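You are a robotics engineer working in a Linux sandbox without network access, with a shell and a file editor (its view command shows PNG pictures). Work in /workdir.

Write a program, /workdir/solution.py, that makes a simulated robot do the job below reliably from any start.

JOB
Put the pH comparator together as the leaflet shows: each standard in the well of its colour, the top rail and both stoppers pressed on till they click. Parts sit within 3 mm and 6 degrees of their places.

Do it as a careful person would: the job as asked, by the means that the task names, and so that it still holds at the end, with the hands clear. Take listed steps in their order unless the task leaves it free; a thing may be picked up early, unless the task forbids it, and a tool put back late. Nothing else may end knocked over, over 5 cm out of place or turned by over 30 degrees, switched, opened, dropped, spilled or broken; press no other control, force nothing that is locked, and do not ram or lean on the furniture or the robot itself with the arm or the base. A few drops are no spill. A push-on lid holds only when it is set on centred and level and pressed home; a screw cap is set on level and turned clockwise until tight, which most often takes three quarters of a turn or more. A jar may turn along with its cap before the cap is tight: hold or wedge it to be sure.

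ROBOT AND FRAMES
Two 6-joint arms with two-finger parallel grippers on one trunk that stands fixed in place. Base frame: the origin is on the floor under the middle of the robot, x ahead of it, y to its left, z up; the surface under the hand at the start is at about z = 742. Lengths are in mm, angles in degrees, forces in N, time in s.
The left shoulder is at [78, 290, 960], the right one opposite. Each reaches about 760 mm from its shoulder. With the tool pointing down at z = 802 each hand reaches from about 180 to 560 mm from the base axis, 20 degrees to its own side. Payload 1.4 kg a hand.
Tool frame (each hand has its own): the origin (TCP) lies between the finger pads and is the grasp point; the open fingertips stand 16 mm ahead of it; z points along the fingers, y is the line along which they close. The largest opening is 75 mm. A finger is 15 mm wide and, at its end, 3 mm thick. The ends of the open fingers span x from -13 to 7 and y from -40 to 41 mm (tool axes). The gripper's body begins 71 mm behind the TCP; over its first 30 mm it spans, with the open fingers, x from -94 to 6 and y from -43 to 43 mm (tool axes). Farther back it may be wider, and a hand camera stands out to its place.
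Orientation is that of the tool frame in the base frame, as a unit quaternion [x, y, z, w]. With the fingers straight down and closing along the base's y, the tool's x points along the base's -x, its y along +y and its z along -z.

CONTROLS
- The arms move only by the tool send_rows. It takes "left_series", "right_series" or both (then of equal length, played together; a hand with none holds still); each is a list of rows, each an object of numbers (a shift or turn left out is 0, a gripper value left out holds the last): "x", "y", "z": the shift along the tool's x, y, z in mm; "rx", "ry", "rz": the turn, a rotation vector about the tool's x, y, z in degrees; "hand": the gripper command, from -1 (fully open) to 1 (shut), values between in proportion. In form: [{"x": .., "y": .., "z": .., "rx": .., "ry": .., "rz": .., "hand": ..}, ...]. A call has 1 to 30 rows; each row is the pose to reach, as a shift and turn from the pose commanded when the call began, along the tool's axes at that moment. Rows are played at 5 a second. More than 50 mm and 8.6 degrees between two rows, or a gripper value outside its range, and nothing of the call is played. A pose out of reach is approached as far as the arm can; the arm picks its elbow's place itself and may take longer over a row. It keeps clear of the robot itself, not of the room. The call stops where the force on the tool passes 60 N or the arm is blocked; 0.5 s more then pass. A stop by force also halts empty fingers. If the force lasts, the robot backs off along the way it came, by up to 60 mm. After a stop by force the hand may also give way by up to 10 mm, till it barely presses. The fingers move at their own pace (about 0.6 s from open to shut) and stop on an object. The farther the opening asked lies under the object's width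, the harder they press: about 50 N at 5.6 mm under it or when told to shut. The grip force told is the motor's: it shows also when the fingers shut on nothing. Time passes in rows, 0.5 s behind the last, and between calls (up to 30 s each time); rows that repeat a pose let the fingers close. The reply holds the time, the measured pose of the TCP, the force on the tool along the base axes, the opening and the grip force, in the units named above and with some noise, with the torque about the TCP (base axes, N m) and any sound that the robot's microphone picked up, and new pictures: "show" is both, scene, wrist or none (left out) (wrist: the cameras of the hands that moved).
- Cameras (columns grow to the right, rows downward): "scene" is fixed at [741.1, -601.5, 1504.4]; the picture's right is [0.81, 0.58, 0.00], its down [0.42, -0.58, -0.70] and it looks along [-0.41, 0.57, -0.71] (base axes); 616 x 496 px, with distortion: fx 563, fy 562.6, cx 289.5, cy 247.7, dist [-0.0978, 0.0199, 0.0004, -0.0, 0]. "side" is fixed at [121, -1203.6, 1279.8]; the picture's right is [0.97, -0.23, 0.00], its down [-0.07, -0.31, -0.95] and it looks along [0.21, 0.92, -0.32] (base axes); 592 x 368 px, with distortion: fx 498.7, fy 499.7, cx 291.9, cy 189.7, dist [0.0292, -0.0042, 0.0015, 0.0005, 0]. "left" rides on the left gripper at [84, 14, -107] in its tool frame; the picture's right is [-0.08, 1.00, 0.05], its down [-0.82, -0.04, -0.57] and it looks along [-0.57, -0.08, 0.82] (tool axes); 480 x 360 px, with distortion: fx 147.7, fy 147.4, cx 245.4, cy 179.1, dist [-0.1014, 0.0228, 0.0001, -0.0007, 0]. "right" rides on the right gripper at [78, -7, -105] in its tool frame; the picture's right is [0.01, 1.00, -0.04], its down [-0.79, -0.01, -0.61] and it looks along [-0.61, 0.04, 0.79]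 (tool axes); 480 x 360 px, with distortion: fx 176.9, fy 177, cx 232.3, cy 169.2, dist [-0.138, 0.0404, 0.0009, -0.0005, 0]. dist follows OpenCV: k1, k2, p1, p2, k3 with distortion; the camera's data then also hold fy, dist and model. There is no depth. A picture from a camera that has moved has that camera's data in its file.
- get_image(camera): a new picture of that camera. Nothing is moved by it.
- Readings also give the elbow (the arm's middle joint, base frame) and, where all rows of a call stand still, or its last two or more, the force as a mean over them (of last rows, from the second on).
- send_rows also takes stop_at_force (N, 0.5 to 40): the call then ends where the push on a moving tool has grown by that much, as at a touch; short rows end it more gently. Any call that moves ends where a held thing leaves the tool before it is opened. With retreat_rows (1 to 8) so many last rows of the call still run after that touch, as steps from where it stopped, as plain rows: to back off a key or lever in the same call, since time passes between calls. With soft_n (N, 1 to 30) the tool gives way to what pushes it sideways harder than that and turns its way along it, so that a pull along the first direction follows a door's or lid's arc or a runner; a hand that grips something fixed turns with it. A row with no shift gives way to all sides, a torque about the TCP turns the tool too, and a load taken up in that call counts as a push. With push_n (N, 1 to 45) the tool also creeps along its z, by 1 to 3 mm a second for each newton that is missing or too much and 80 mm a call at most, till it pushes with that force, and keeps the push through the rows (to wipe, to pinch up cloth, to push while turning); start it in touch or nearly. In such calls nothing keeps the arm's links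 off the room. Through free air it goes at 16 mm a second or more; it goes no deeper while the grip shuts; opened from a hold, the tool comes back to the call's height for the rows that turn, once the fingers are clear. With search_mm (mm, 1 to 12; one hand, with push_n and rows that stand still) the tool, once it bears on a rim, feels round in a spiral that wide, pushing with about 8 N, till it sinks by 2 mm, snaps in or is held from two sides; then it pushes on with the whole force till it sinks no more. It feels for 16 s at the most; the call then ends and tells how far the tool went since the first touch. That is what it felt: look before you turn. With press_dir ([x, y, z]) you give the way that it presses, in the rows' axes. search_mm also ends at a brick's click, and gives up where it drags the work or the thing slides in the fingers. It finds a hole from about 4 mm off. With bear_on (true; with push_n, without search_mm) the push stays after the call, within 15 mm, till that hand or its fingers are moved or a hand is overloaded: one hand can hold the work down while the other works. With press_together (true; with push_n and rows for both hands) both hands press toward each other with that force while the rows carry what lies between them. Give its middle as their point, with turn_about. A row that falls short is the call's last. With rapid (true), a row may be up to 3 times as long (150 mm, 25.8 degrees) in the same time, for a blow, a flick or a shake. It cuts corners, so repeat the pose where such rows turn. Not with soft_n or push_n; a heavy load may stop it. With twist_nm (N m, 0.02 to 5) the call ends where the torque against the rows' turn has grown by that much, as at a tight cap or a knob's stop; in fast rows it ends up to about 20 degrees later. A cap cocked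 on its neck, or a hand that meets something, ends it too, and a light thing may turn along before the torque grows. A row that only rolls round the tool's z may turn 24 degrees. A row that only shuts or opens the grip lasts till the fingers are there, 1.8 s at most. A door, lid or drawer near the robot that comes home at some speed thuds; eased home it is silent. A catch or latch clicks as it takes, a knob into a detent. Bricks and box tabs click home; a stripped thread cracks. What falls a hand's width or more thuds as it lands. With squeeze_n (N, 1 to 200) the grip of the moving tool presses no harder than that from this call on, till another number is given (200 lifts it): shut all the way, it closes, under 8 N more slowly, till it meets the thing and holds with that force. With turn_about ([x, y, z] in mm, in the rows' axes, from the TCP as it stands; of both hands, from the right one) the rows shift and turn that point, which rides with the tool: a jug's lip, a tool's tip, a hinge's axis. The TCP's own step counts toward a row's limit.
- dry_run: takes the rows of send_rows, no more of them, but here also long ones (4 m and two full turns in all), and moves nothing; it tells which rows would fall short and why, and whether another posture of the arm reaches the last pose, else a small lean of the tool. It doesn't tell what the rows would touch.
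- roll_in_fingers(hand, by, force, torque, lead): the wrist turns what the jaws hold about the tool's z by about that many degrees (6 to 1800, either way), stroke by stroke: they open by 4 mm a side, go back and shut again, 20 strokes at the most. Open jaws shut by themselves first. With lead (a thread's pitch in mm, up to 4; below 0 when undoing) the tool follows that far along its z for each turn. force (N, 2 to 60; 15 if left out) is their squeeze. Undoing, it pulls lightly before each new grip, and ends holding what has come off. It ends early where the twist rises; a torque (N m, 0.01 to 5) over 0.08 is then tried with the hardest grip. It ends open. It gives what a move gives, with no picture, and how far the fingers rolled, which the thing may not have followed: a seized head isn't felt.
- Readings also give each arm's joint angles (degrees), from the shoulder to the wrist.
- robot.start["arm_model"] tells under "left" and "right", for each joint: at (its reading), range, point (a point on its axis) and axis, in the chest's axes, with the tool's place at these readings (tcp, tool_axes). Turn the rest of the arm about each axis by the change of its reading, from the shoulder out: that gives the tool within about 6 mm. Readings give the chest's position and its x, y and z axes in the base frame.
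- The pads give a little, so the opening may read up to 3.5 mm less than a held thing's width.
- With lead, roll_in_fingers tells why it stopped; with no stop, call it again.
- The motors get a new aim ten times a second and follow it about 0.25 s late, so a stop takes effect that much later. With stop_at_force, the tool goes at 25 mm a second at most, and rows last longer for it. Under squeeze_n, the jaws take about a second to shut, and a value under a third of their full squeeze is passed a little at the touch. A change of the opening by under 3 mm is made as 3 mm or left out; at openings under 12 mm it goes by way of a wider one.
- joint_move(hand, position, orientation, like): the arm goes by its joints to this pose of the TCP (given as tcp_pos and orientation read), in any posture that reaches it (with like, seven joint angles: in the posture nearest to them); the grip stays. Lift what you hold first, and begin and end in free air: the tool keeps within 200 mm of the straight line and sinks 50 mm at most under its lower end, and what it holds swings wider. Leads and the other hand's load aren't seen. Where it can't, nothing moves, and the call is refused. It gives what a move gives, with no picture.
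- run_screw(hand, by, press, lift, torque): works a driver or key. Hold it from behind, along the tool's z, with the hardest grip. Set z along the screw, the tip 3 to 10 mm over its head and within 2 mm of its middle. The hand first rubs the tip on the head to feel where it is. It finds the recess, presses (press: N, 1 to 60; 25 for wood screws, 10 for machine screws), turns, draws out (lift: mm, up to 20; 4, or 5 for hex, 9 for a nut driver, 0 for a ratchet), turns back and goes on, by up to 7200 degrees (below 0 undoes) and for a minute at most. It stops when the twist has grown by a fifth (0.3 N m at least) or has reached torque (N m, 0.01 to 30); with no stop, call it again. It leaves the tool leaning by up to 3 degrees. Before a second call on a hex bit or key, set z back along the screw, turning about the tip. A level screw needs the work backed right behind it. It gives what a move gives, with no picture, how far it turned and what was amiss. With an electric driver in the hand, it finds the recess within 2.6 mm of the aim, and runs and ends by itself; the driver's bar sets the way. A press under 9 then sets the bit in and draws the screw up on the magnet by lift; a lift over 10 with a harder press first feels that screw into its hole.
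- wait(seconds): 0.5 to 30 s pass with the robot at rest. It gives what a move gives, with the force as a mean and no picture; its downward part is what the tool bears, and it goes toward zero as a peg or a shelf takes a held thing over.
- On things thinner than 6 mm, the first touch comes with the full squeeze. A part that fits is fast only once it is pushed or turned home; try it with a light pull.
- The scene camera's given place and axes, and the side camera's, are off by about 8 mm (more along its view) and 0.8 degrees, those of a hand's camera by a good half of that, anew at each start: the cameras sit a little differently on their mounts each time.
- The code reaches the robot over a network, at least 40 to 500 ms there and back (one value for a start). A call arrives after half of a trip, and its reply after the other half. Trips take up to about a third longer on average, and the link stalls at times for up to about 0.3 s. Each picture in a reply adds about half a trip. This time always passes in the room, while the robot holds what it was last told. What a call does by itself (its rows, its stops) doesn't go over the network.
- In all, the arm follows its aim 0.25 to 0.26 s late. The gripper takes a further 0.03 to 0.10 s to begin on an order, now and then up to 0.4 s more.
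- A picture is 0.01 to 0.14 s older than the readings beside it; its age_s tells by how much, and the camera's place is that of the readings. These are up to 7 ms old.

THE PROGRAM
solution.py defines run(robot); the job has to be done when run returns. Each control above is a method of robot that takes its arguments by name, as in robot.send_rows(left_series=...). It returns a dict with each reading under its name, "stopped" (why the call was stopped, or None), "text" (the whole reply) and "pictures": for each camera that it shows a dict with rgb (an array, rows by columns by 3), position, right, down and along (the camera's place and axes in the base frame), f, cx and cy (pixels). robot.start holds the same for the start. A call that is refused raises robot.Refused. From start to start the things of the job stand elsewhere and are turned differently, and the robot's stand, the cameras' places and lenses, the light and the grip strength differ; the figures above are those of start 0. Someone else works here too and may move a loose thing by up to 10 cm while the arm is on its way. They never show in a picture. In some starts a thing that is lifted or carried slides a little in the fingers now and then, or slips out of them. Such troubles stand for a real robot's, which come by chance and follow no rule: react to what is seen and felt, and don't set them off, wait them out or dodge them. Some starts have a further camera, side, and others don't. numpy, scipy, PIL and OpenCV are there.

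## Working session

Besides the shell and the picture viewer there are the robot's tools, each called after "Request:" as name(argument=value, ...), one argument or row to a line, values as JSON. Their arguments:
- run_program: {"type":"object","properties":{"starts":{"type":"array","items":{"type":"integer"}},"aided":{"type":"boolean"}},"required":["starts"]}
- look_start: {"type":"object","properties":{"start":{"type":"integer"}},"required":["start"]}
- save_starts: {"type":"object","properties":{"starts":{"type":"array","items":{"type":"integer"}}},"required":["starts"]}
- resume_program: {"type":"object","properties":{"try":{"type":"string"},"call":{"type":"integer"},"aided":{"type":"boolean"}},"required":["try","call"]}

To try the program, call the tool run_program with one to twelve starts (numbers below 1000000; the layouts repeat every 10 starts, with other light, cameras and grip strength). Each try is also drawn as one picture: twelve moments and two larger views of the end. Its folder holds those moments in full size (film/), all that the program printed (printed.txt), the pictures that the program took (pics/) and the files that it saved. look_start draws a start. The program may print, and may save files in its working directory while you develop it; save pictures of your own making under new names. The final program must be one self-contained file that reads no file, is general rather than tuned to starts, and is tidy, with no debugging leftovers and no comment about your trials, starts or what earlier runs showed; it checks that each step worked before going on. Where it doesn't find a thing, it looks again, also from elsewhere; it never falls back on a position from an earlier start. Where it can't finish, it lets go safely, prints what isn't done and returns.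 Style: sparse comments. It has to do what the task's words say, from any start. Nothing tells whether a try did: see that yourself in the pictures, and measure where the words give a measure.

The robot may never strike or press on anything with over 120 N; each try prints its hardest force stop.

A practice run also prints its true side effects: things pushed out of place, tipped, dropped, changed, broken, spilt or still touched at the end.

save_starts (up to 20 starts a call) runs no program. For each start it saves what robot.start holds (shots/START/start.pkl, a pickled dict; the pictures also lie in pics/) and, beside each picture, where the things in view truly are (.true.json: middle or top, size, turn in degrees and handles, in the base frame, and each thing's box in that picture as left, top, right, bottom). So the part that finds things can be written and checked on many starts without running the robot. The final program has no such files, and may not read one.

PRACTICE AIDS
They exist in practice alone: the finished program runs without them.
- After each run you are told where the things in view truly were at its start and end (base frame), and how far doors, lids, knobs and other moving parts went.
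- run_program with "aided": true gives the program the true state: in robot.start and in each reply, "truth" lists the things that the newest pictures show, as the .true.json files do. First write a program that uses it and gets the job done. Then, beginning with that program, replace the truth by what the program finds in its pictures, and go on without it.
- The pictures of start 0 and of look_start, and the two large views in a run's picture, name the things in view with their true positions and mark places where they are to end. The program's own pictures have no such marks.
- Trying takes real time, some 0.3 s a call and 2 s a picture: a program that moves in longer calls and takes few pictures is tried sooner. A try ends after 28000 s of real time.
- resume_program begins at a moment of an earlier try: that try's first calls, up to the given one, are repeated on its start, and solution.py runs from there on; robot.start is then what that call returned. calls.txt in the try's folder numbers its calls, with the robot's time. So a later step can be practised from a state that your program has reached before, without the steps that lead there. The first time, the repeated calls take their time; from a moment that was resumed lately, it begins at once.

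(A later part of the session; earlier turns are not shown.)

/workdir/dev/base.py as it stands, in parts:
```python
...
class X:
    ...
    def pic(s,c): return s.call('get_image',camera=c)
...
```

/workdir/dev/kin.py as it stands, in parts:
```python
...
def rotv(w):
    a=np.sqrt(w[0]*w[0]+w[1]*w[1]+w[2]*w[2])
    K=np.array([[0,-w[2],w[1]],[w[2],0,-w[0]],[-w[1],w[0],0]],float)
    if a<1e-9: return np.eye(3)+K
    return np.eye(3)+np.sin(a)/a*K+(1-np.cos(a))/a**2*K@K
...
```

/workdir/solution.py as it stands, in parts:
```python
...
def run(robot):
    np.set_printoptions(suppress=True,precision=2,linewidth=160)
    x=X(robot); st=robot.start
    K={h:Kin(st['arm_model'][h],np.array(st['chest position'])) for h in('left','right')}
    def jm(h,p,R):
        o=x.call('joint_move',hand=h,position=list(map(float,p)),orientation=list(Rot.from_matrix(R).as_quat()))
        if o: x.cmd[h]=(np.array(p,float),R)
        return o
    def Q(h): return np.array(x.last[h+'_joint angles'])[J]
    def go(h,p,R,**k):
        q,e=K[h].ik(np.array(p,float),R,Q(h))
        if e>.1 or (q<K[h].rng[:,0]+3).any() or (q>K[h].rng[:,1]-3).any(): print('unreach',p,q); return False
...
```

View /workdir/v/a.png

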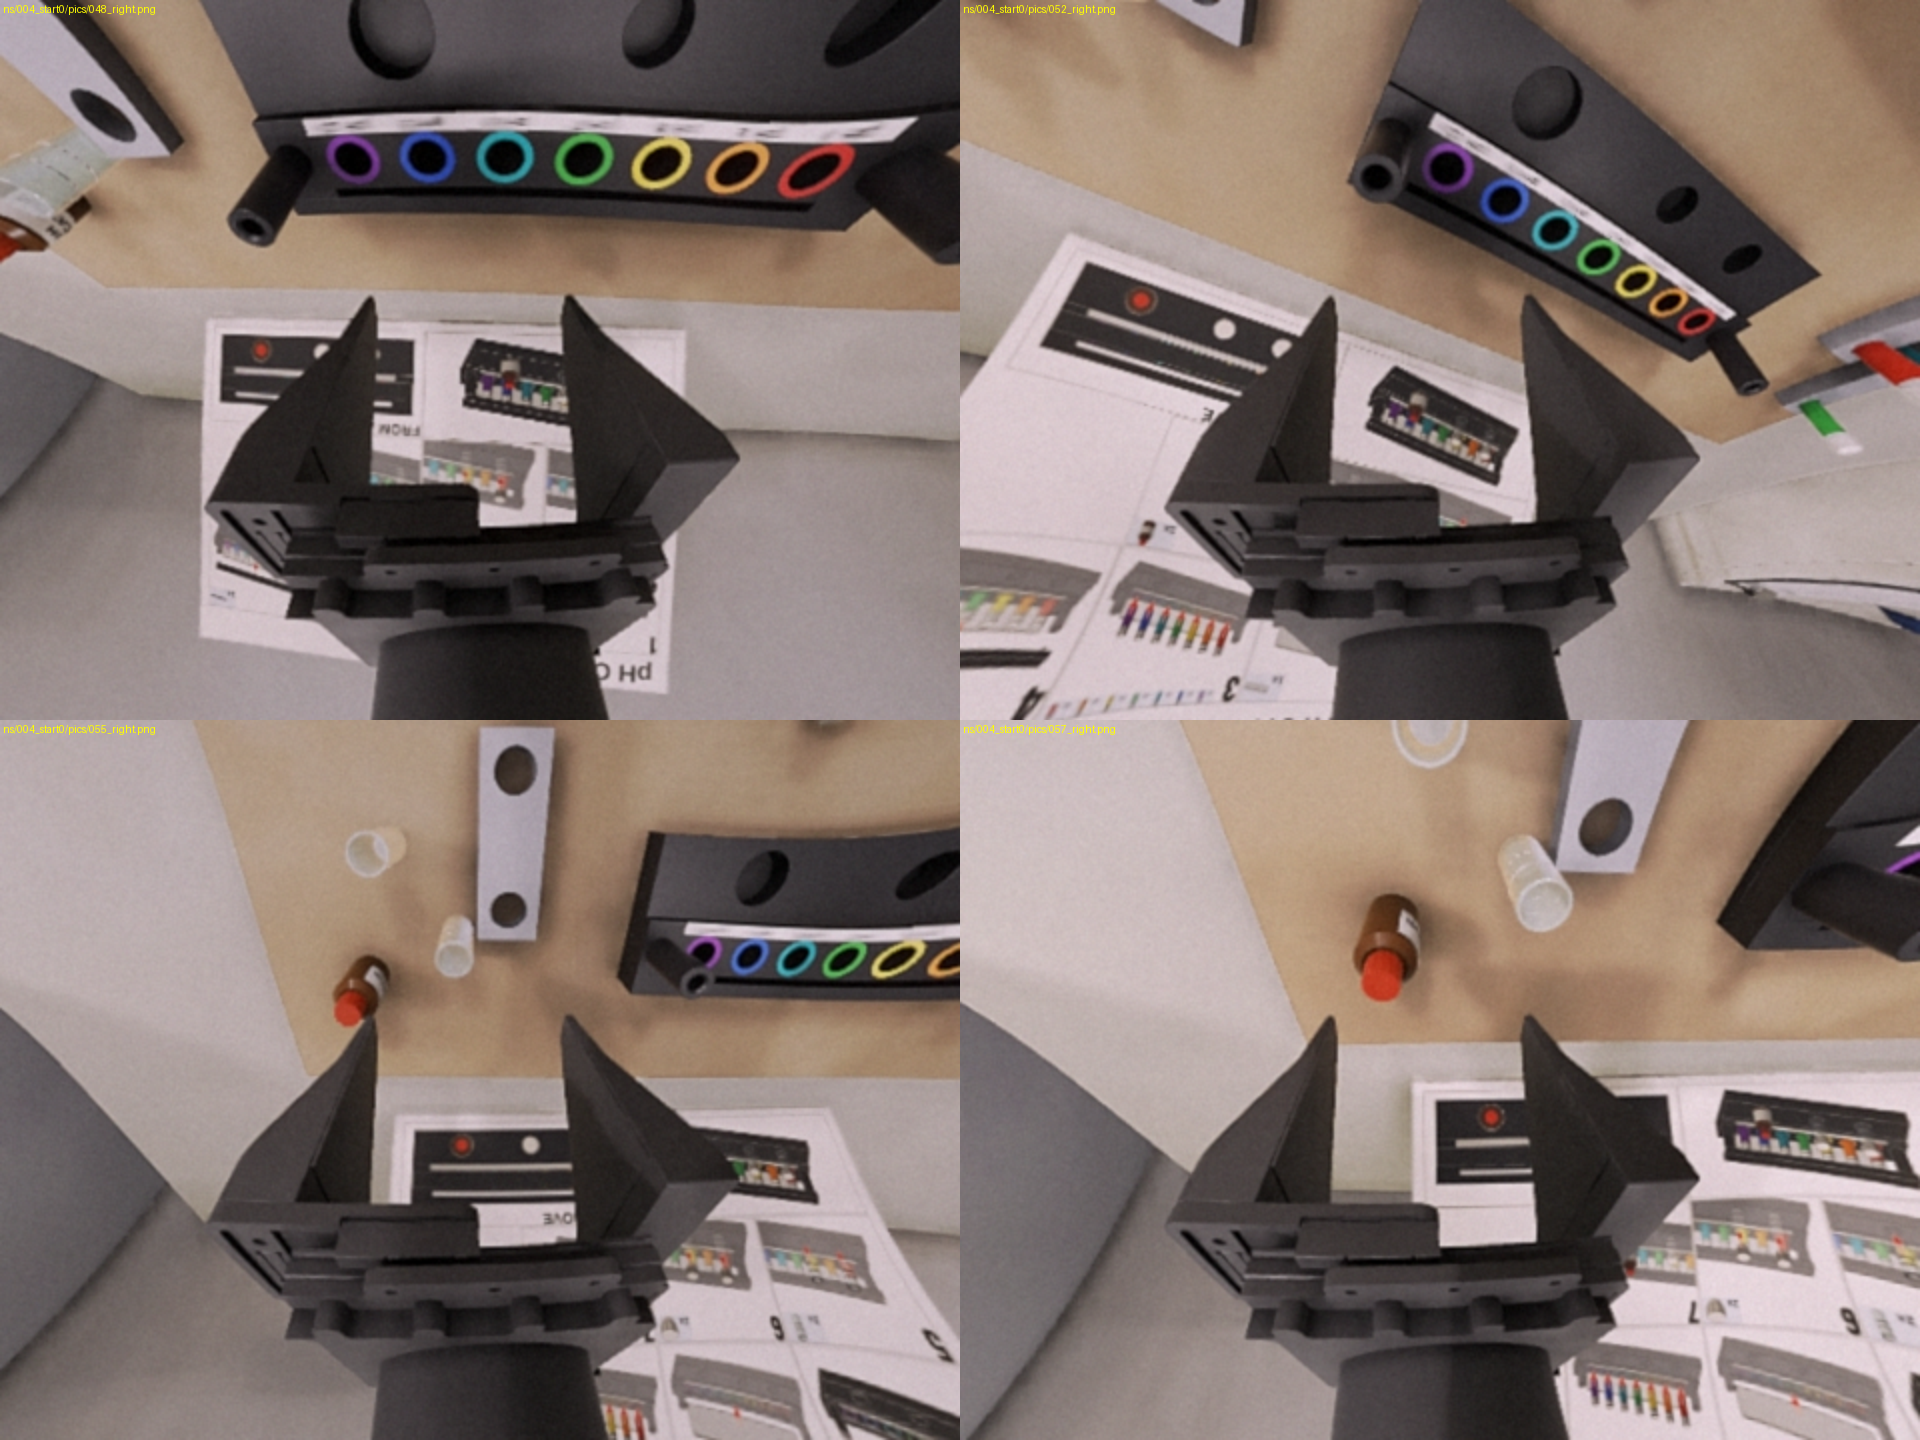

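View /workdir/v/b.png

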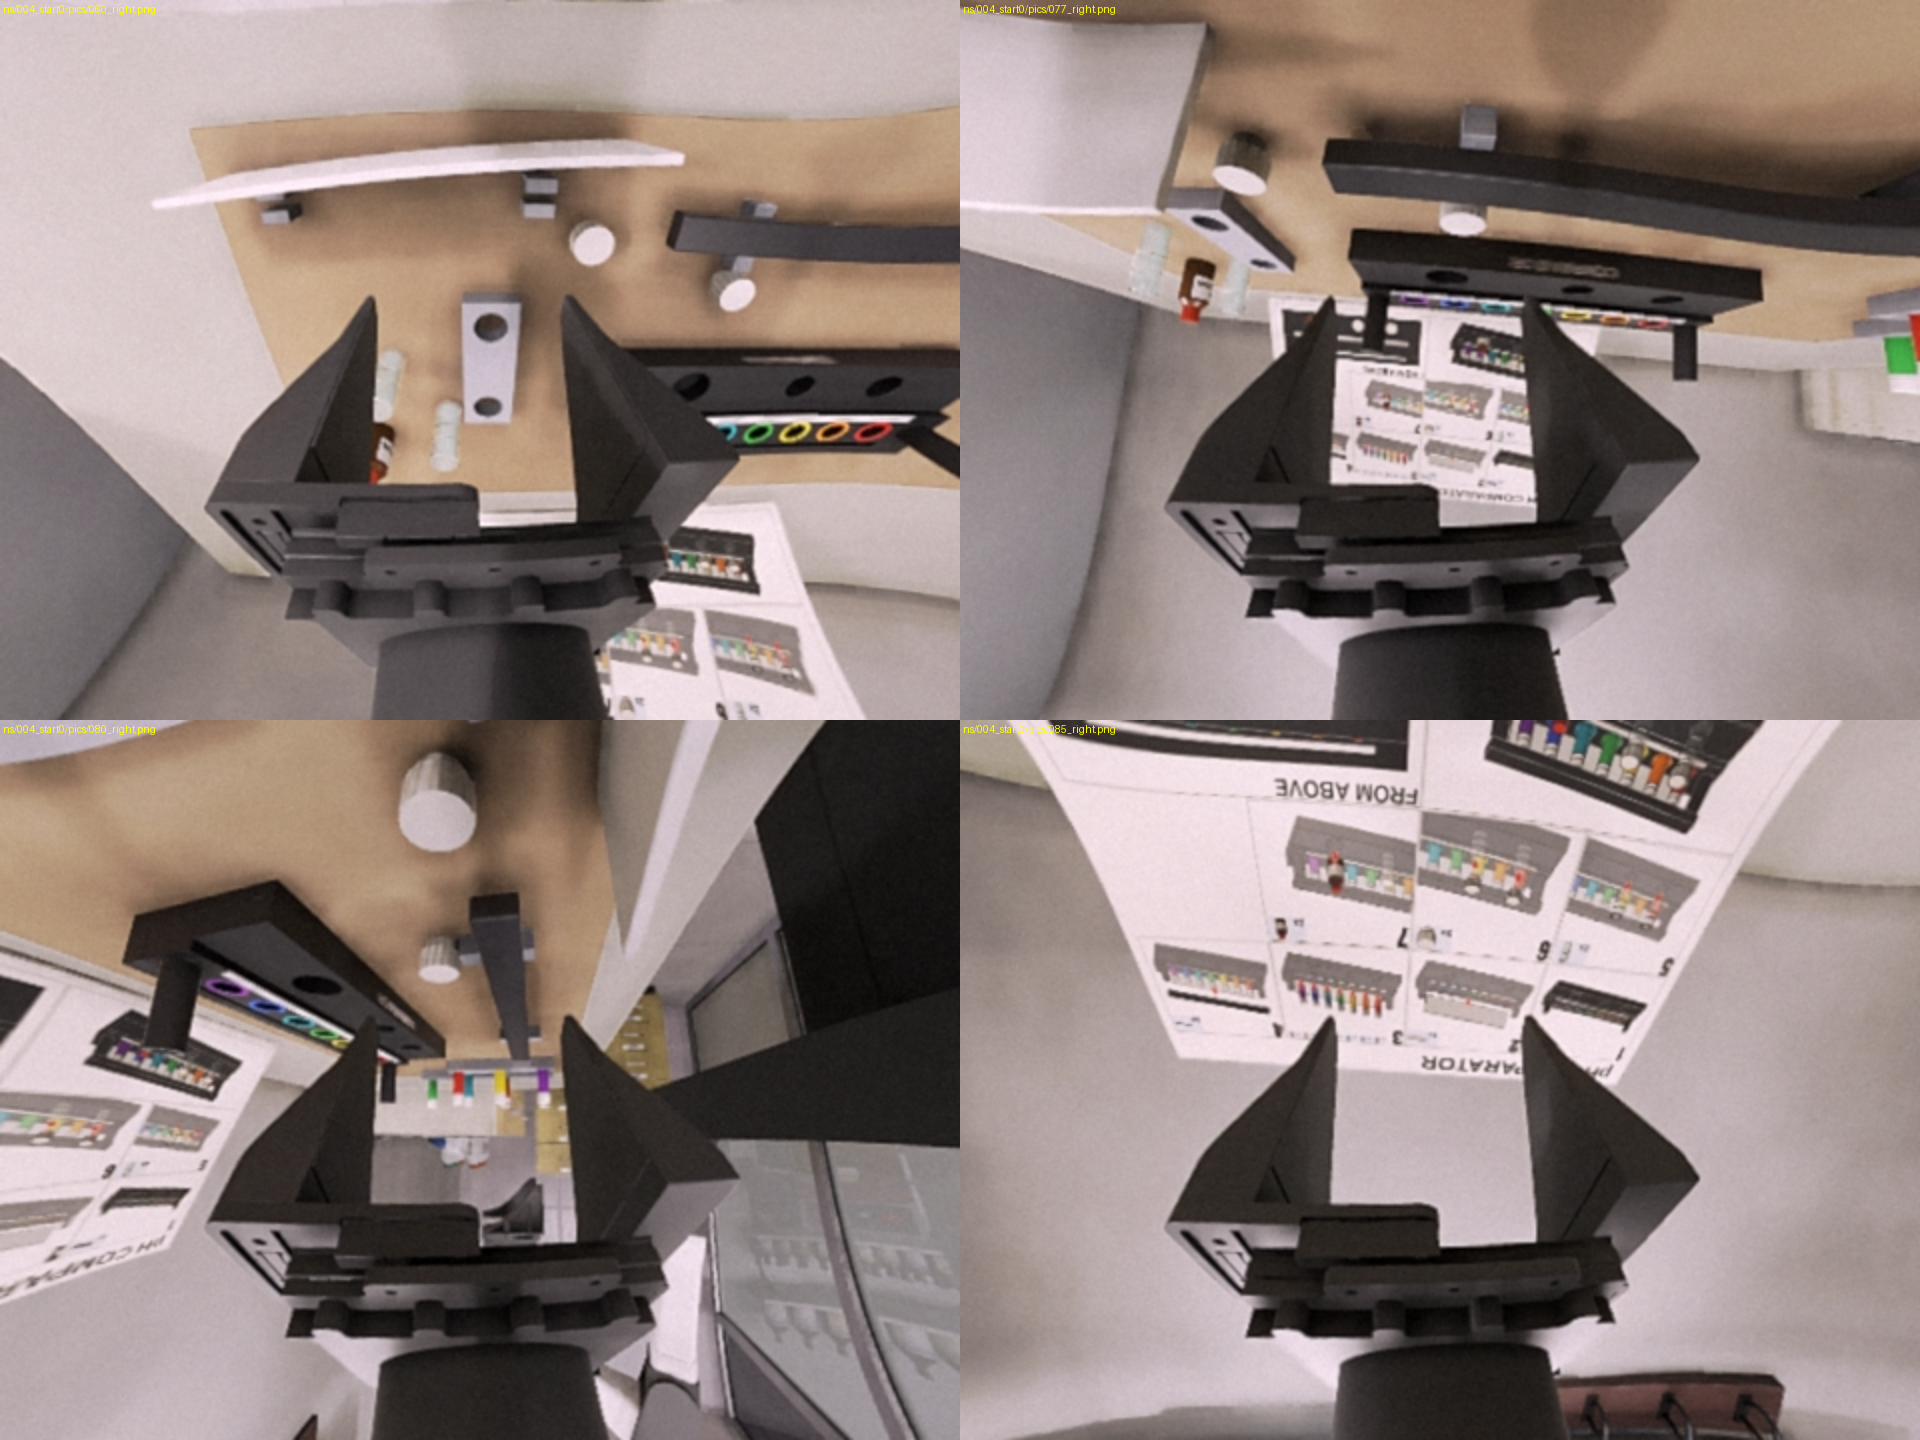

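View /workdir/v/c.png

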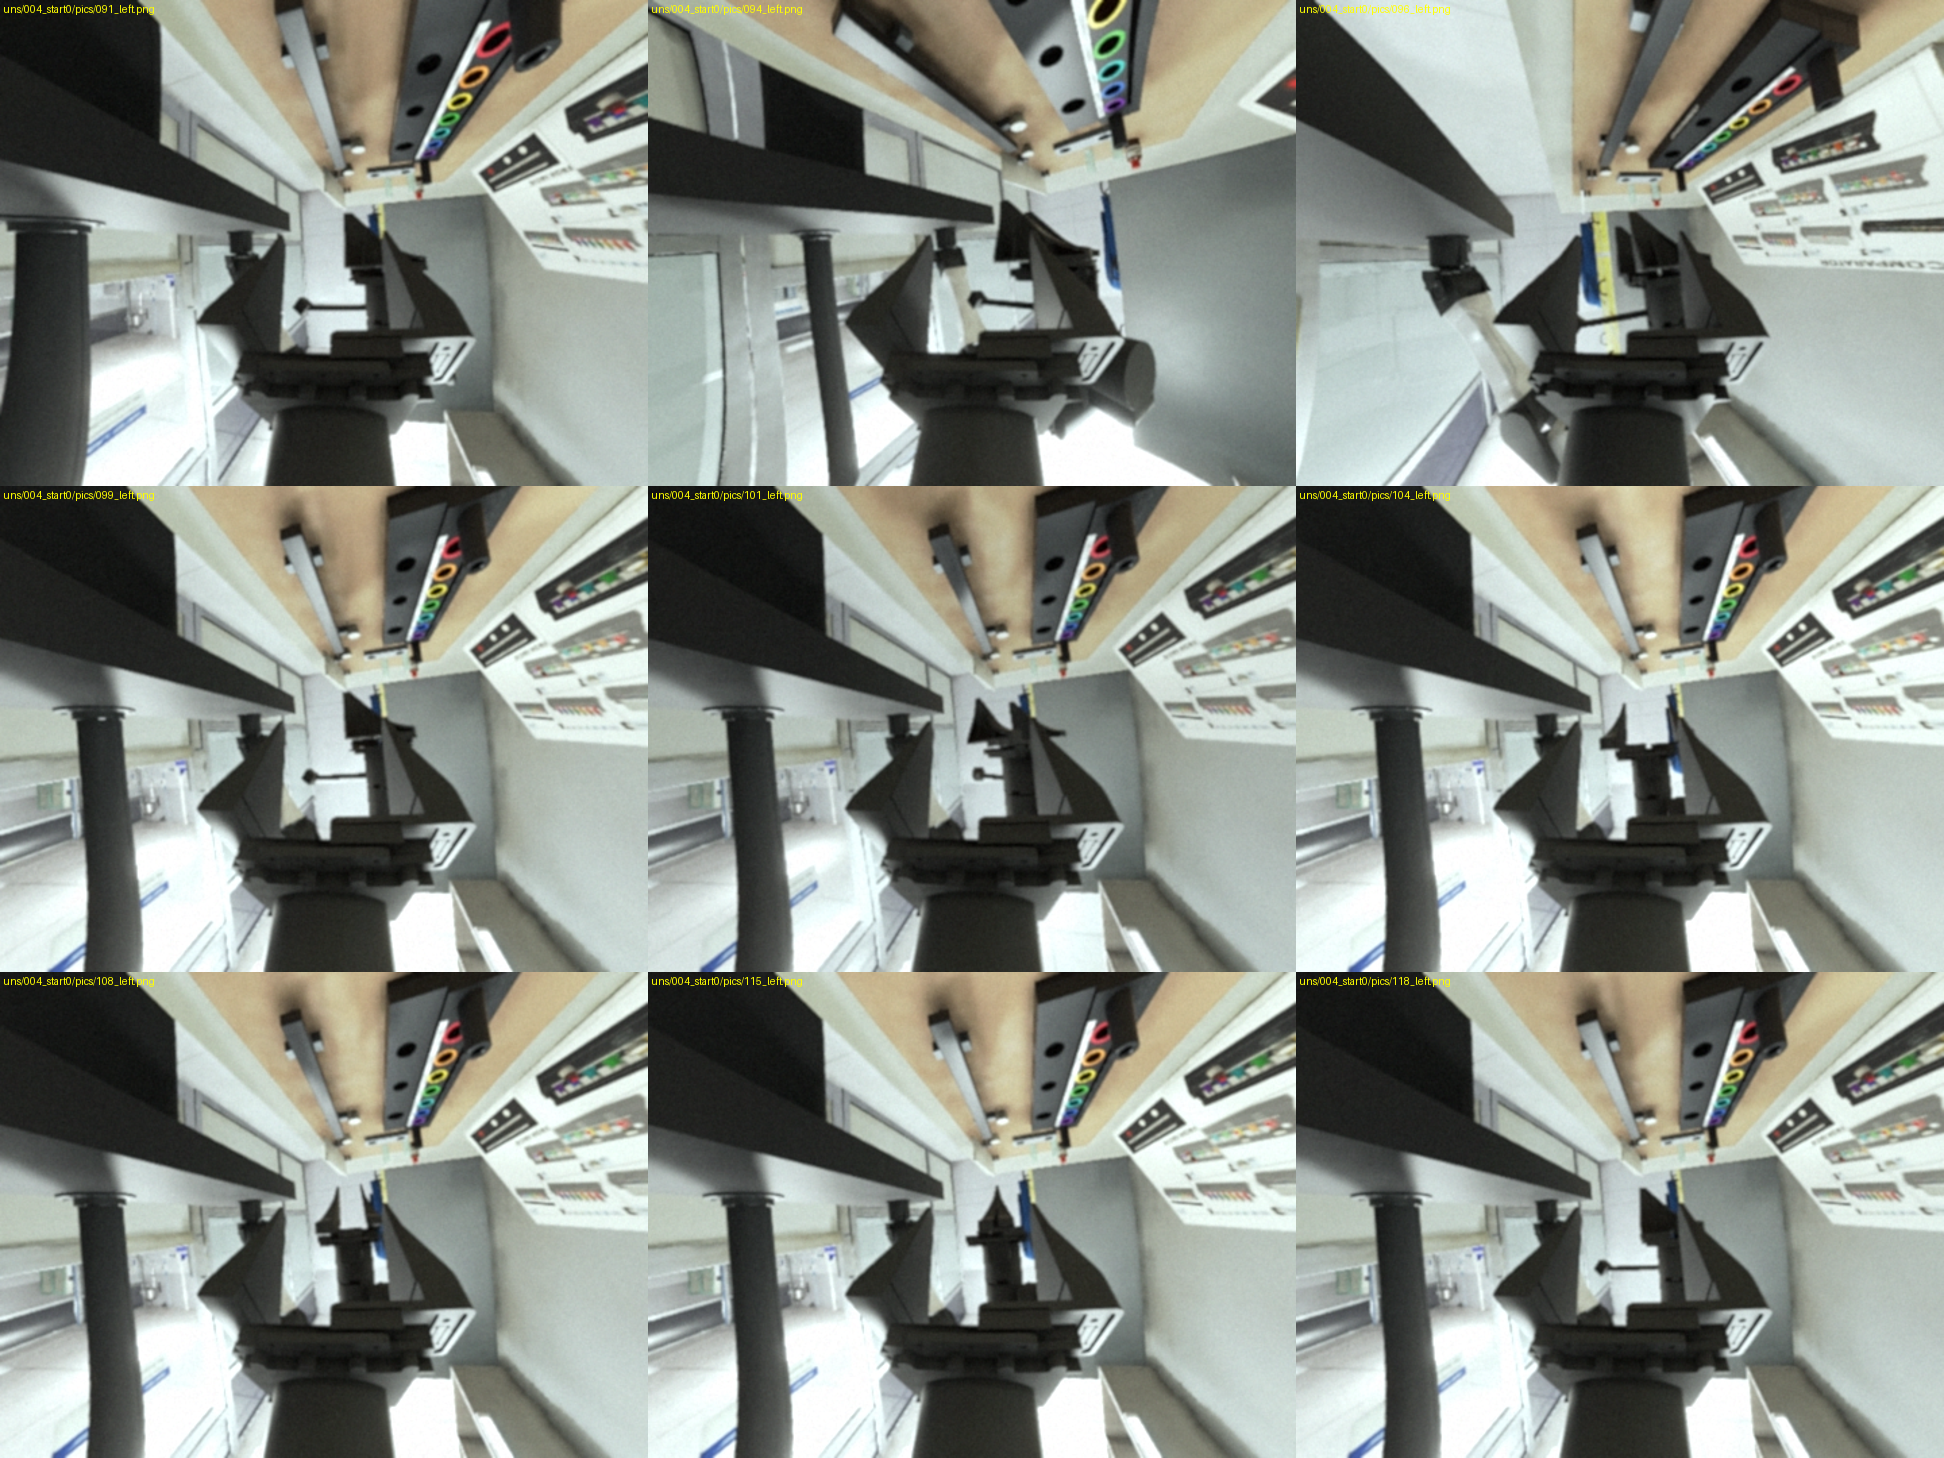

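```bash
cd /workdir; cat > dev/vis.py <<'E'
import numpy as np, cv2
from kin import *
class Cam:
    def __init__(s,pic):
        s.rgb=pic['rgb']; s.img=s.rgb.astype(np.float32); s.h,s.w=s.rgb.shape[:2]
        s.f=np.array([pic['f'],pic.get('fy',pic['f'])]); s.c=np.array([pic['cx'],pic['cy']]); s.d=np.array(pic.get('dist',np.zeros(5)))
        s.p=np.array(pic['position'],float); s.R=Rot.from_matrix(np.c_[pic['right'],pic['down'],pic['along']]).as_matrix()
        s.p0,s.R0=s.p.copy(),s.R.copy()
        r=np.linspace(0,4,400); rd=r*(1+s.d[0]*r**2+s.d[1]*r**4+s.d[4]*r**6)
        bad=(np.gradient(rd)<=0)|(rd*s.f[0]>np.hypot(s.w,s.h)*.55); n=np.argmax(bad) if bad.any() else 399
        s.r2=r[n]**2; s.tab=(rd[:n],r[:n])
    def pix(s,X):
        z=np.maximum(X[...,2],1e-3); x=X[...,0]/z; y=X[...,1]/z; r=np.minimum(x*x+y*y,s.r2)
        k1,k2,p1,p2,k3=s.d; g=1+r*(k1+r*(k2+r*k3))
        t=(x*x+y*y<=s.r2)
        return np.stack([x*g+t*(2*p1*x*y+p2*(r+2*x*x)),y*g+t*(p1*(r+2*y*y)+2*p2*x*y)],-1)*s.f+s.c
    def proj(s,X): return s.pix((X-s.p)@s.R)
    def ray(s,u):
        v=(np.array(u,float)-s.c)/s.f; rd=np.linalg.norm(v,axis=-1,keepdims=True)+1e-9
        x=v*np.interp(rd,*s.tab)/rd
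        for i in range(3): x=x+(u-s.pix(np.concatenate([x,np.ones_like(rd)],-1)))/s.f
        d=np.concatenate([x,np.ones_like(rd)],-1)@s.R.T
        return d/np.linalg.norm(d,axis=-1,keepdims=True)
    def hit(s,u,z):
        d=s.ray(u); return s.p+d*((z-s.p[2])/d[...,2])[...,None]
    def inside(s,u,m=2): return (u[...,0]>m)&(u[...,0]<s.w-1-m)&(u[...,1]>m)&(u[...,1]<s.h-1-m)
    def at(s,u,img=None):
        img=s.img if img is None else img
        v=np.clip(u.reshape(-1,2),-9,9999).astype(np.float32); n=len(v); v=np.resize(v,((n+999)//1000,1000,2))
        o=cv2.remap(img,v,None,cv2.INTER_LINEAR,borderMode=cv2.BORDER_REPLICATE)
        return o.reshape(-1,*img.shape[2:])[:n].reshape(*u.shape[:-1],*img.shape[2:])
def edges(cam,X,T,rng,floor=2.):
    u=cam.proj(X); t=cam.proj(X+.2*T)-u; t/=np.linalg.norm(t,axis=1,keepdims=True)+1e-9
    n=np.c_[t[:,1],-t[:,0]]
    k=np.arange(-rng-1.5,rng+1.51,.5)
    G=u[:,None,None]+k[None,:,None,None]*n[:,None,None]+np.array([-.7,0,.7])[None,None,:,None]*t[:,None,None]
    I=cam.at(G).mean(2)
    g=np.linalg.norm((I[:,4:]+I[:,3:-1]-I[:,1:-3]-I[:,:-4])/3,axis=2)/1.73; kk=k[2:-2]
    pk=(g[:,1:-1]>=g[:,:-2])&(g[:,1:-1]>g[:,2:])
    sc=pk*np.sqrt(g[:,1:-1])*np.exp(-.5*(kk[1:-1]/rng)**2)
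    j=sc.argmax(1)+1; i=np.arange(len(X)); a,b,c=g[i,j-1],g[i,j],g[i,j+1]
    d=kk[j]+.25*(a-c)/np.minimum(a-2*b+c,-1e-6)
    w=(sc.max(1)>0)*cam.inside(u,rng+2)*np.clip((b-floor)/8,0,1)
    return u+n*np.clip(d,-rng,rng)[:,None],n,w
def circ(c,r,n=24):
    a=np.arange(n)*2*np.pi/n; C=np.c_[np.cos(a),np.sin(a),0*a]
    return np.array(c)+r*C,np.c_[-C[:,1],C[:,0],0*a]
def line(a,b,n):
    a,b=np.array(a,float),np.array(b,float); t=(np.arange(n)+.5)/n
    return a+t[:,None]*(b-a),np.tile((b-a)/np.linalg.norm(b-a),(n,1))
def draw(cam,sets,s=2):
    im=cv2.resize(cam.rgb,None,fx=s,fy=s,interpolation=cv2.INTER_CUBIC)
    for u,c in sets:
        for p in u[cam.inside(u,0)]: cv2.circle(im,(int(((p[0]+.5)*s-.5)*16),int(((p[1]+.5)*s-.5)*16)),10,c,-1,cv2.LINE_AA,4)
    return im
def sheet(ims,cols,path):
    h=max(i.shape[0] for i in ims); w=max(i.shape[1] for i in ims)
    M=np.zeros((h*((len(ims)+cols-1)//cols),w*cols,3),np.uint8)
    for k,i in enumerate(ims): M[k//cols*h:k//cols*h+i.shape[0],k%cols*w:k%cols*w+i.shape[1]]=i
    cv2.imwrite(path,M[...,::-1])
E
cat > t.py <<'E'
import sys; sys.path.insert(0,'dev')
from vis import *; import json
from scipy.optimize import least_squares
np.set_printoptions(suppress=True,precision=2,linewidth=160)
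def load(n):
    d=json.load(open(f'runs/004_start0/pics/{n}.json')); d['rgb']=cv2.imread(f'runs/004_start0/pics/{n}.png')[...,::-1].copy(); return Cam(d)
obs={'048_right':((0,0),dict(r0=(353,159),r1=(427,157),r2=(505,157),r3=(584,159),r4=(662,163),r5=(738,168),r6=(816,170),pR=(251,226),bR=(299,213),bL=(845,231),sR=(255,123),w0=(392,32))),
'052_right':((960,0),dict(r0=(1447,168),r1=(1505,201),r2=(1554,230),r3=(1598,257),r4=(1636,281),r5=(1668,302),r6=(1696,321),pR=(1380,176),pL=(1753,386),bR=(1349,182),bL=(1692,362),sR=(1389,85),sL=(1751,324),fL=(1821,274),w0=(1546,102),w1=(1677,205),w2=(1742,259))),
'055_right':((0,720),dict(r1=(750,956),r2=(796,958),r3=(844,959),r4=(898,959),pR=(697,982),bR=(635,994),sR=(649,918),fR=(667,832),gR=(650,833),hR=(618,976),w0=(762,878)))}
cams={k:load(k) for k in obs}
names=['pitch','post','xb','xs','xf','z1','z2','wx','w0','w1','w2']; g0=[28,121,27,-15,-62,22,30,-40,-70,25,85]
def pts(g):
    pitch,post,xb,xs,xf,z1,z2,wx,w0,w1,w2=g
    P={f'r{i}':(0,(i-3)*pitch,z2) for i in range(7)}
    P.update(pR=(0,-post,70),pL=(0,post,70),bR=(xb,-131,z2),bL=(xb,131,z2),sR=(xs,-131,z2),sL=(xs,131,z2),fL=(xf,131,z1),fR=(xf,-131,z1),gR=(xf,-131,0),hR=(xb,-131,0),w0=(wx,w0,z1),w1=(wx,w1,z1),w2=(wx,w2,z1))
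    return P
B=rotv([0,0,np.radians(6)]); o=np.array([472,-25,750])+B@[17,0,0]
def res(x):
    P=pts(x[:11]); r=[]
    for i,(k,(off,D)) in enumerate(obs.items()):
        c=cams[k]; v=x[11+6*i:17+6*i]; c.p=c.p0+v[:3]; c.R=rotv(np.radians(v[3:]))@c.R0
        for n,u in D.items(): r.append(c.proj(o+B@P[n])-((np.array(u)-off+.5)/2-.5))
    return np.concatenate(r)
s=least_squares(res,np.r_[g0,np.zeros(18)]); print(dict(zip(names,s.x.round(1).tolist())),s.x[11:].reshape(3,6),np.std(s.fun))
E
python t.py
```

```text
{'pitch': 31.5, 'post': 121.1, 'xb': 27.4, 'xs': -18.1, 'xf': -61.4, 'z1': 21.9, 'z2': 27.2, 'wx': -42.6, 'w0': -70.9, 'w1': 16.0, 'w2': 78.9} [[ 4.37 -1.18  1.47 -5.5   1.45  2.82]
 [ 8.46  1.51  6.54 -5.3   1.66  3.21]
 [ 8.87  0.35  6.57 -4.18  2.75  3.97]] 0.3766948500756438
```

```bash
cd /workdir; cat > t.py <<'E'
import sys; sys.path.insert(0,'dev')
from vis import *
ims=[]
for n in ('085','107','114'):
    im=cv2.imread(f'runs/004_start0/pics/{n}_right.png')[...,::-1][135:285,95:385]
    im=(255*(im/255.)**.55).astype(np.uint8)
    ims.append(cv2.resize(im,None,fx=3,fy=3,interpolation=cv2.INTER_CUBIC))
im=cv2.imread('shots/0/pics/000_side.png')[...,::-1][100:175,220:365]
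ims.append(cv2.resize((255*(im/255.)**.55).astype(np.uint8),None,fx=6,fy=6,interpolation=cv2.INTER_CUBIC))
sheet(ims,2,'v/a.png')
E
python t.py
```

```text
(no output)
```

View /workdir/v/a.png

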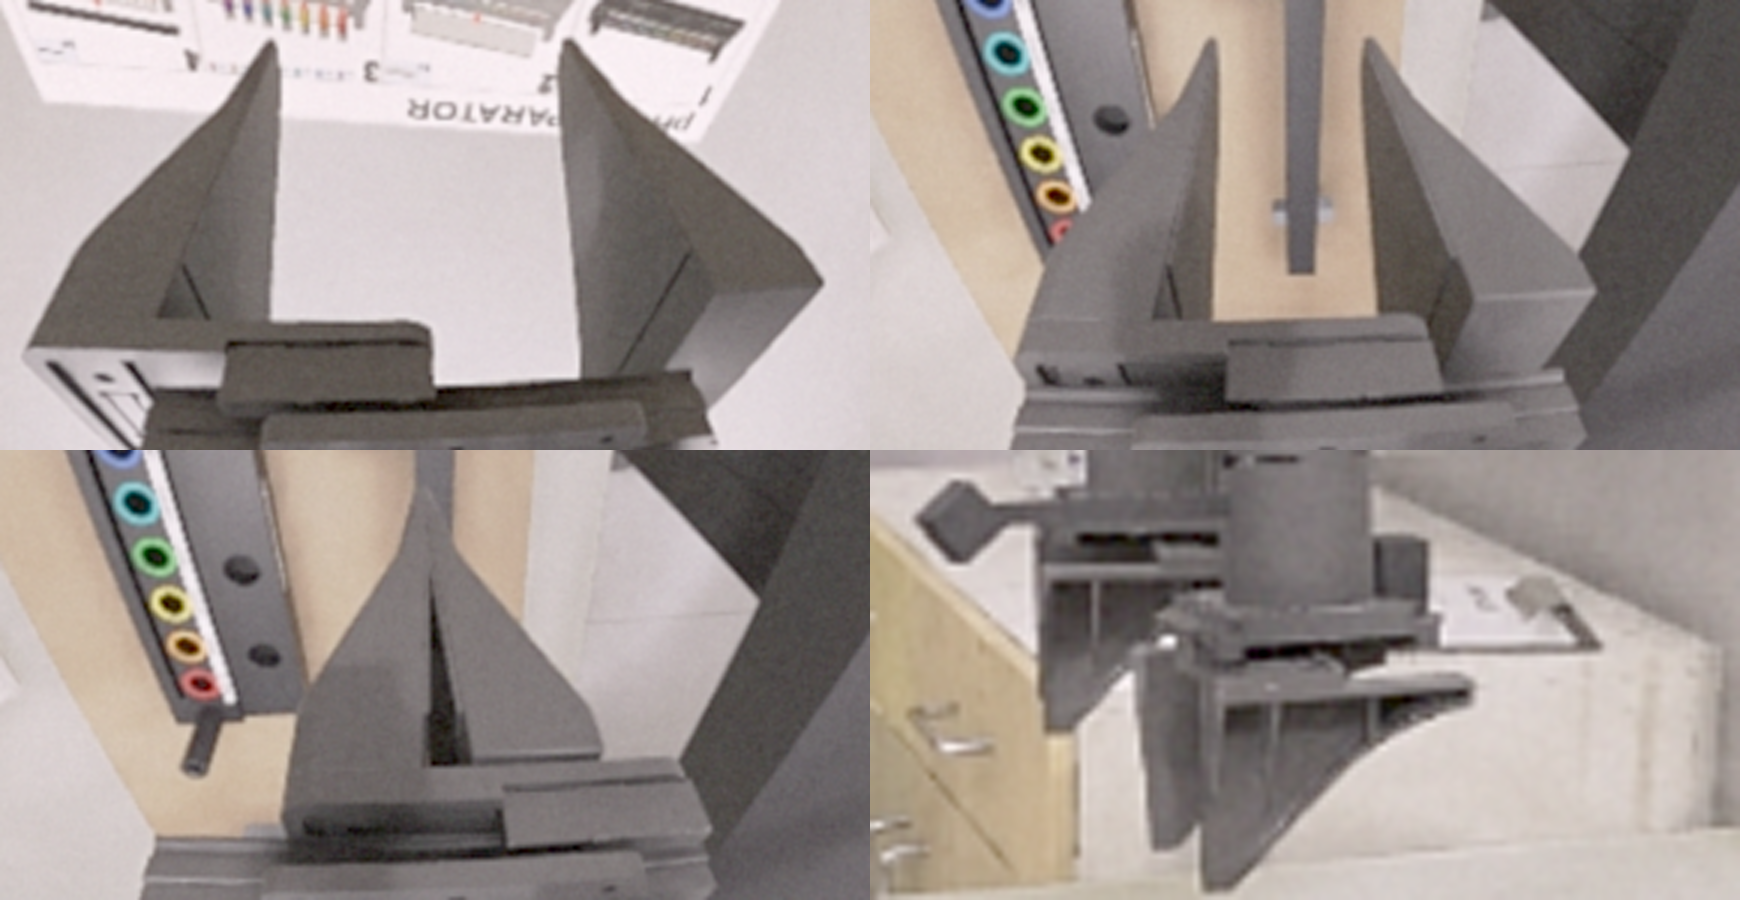

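```bash
cd /workdir; cat > t.py <<'E'
import sys; sys.path.insert(0,'dev')
from vis import *; import pickle
from scipy.optimize import least_squares
np.set_printoptions(suppress=True,precision=1,linewidth=160)
st=pickle.load(open('shots/0/start.pkl','rb'))
c=Cam(st['pictures']['right']); R=Rot.from_quat(st['right_orientation']).as_matrix()
c.p=R.T@(c.p-st['right_tcp_pos']); c.R=R.T@c.R; print(c.p)
U=lambda u:(np.array(u)+.5)/3-.5+[95,135]
F=dict(tipL=(-1,(272,41),(342,38),(424,37)),tipR=(1,(568,39),(500,39),(430,38)),kneeL=(-1,(222,112),(308,105),(403,100)),shL=(-1,(82,245),(190,240),(300,250)),baseL=(-1,(26,350),(145,358),(284,358)),kneeR=(1,(610,88),(534,88),(455,92)),shR=(1,(795,240),(702,250),(587,255)),baseR=(1,(823,283),(726,290),(602,302)),inR=(1,(716,292),(607,298),(470,305)),inL=(-1,(157,318),(285,320),(428,316)))
for k,(sg,*us) in F.items():
    s=least_squares(lambda x:np.concatenate([c.proj(x+[0,sg*g/2,0])-U(u) for g,u in zip((75.1,38,0),us)]),[0,0,0]); print(k,s.x,np.abs(s.fun).max().round(2))
for sg,us in((-1,[(278,70),(280,120),(274,200),(271,318)]),(1,[(560,75),(565,170),(578,290),(582,375)])):
    for u in us:
        d=c.ray(U(u)); print(sg,c.p+d*(sg*37.5-c.p[1])/d[1])
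for s in range(20):
  st=pickle.load(open(f'shots/{s}/start.pkl','rb')); o=[]
  for h in('left','right'):
    c=Cam(st['pictures'][h]); R=Rot.from_quat(st[h+'_orientation']).as_matrix(); o+=[R.T@(c.p-st[h+'_tcp_pos'])]
  if s<6: print(*o)
E
python t.py
```

```text
[  77.7   -6.7 -104.5]
tipL [10.1  0.4  8.3] 1.09
tipR [ 4.8  2.8 16.7] 0.26
kneeL [ 10.3  -5.1 -18.5] 1.78
shL [  6.1 -22.4 -50.5] 1.81
baseL [  6.7 -22.5 -70.1] 1.09
kneeR [ 4.2  7.4 -5.5] 0.67
shR [  8.6  23.8 -55.5] 1.14
baseR [  8.6  23.9 -63.7] 1.58
inR [ 10.    4.  -64.4] 1.7
inL [ 11.   -2.6 -66.6] 0.89
-1 [ -1.5 -37.5  12. ]
-1 [-13.1 -37.5   5.3]
-1 [-23.5 -37.5 -13.9]
-1 [-41.2 -37.5 -36.6]
1 [-2.  37.5  9.2]
1 [-19.4  37.5  -9. ]
1 [-35.   37.5 -34.8]
1 [-48.   37.5 -50.3]
[  83.2   14.8 -107. ] [  77.7   -6.7 -104.5]
[  82.4   13.8 -105.9] [  76.9  -13.9 -102.3]
[  76.8   12.7 -104.1] [  83.5   -5.4 -104. ]
[  86.1    7.  -105.5] [  75.6  -12.9 -102.4]
[  74.3   10.  -102.3] [  77.1   -6.4 -100.5]
[  86.1   10.7 -105.7] [  79.4   -3.8 -106.2]
```

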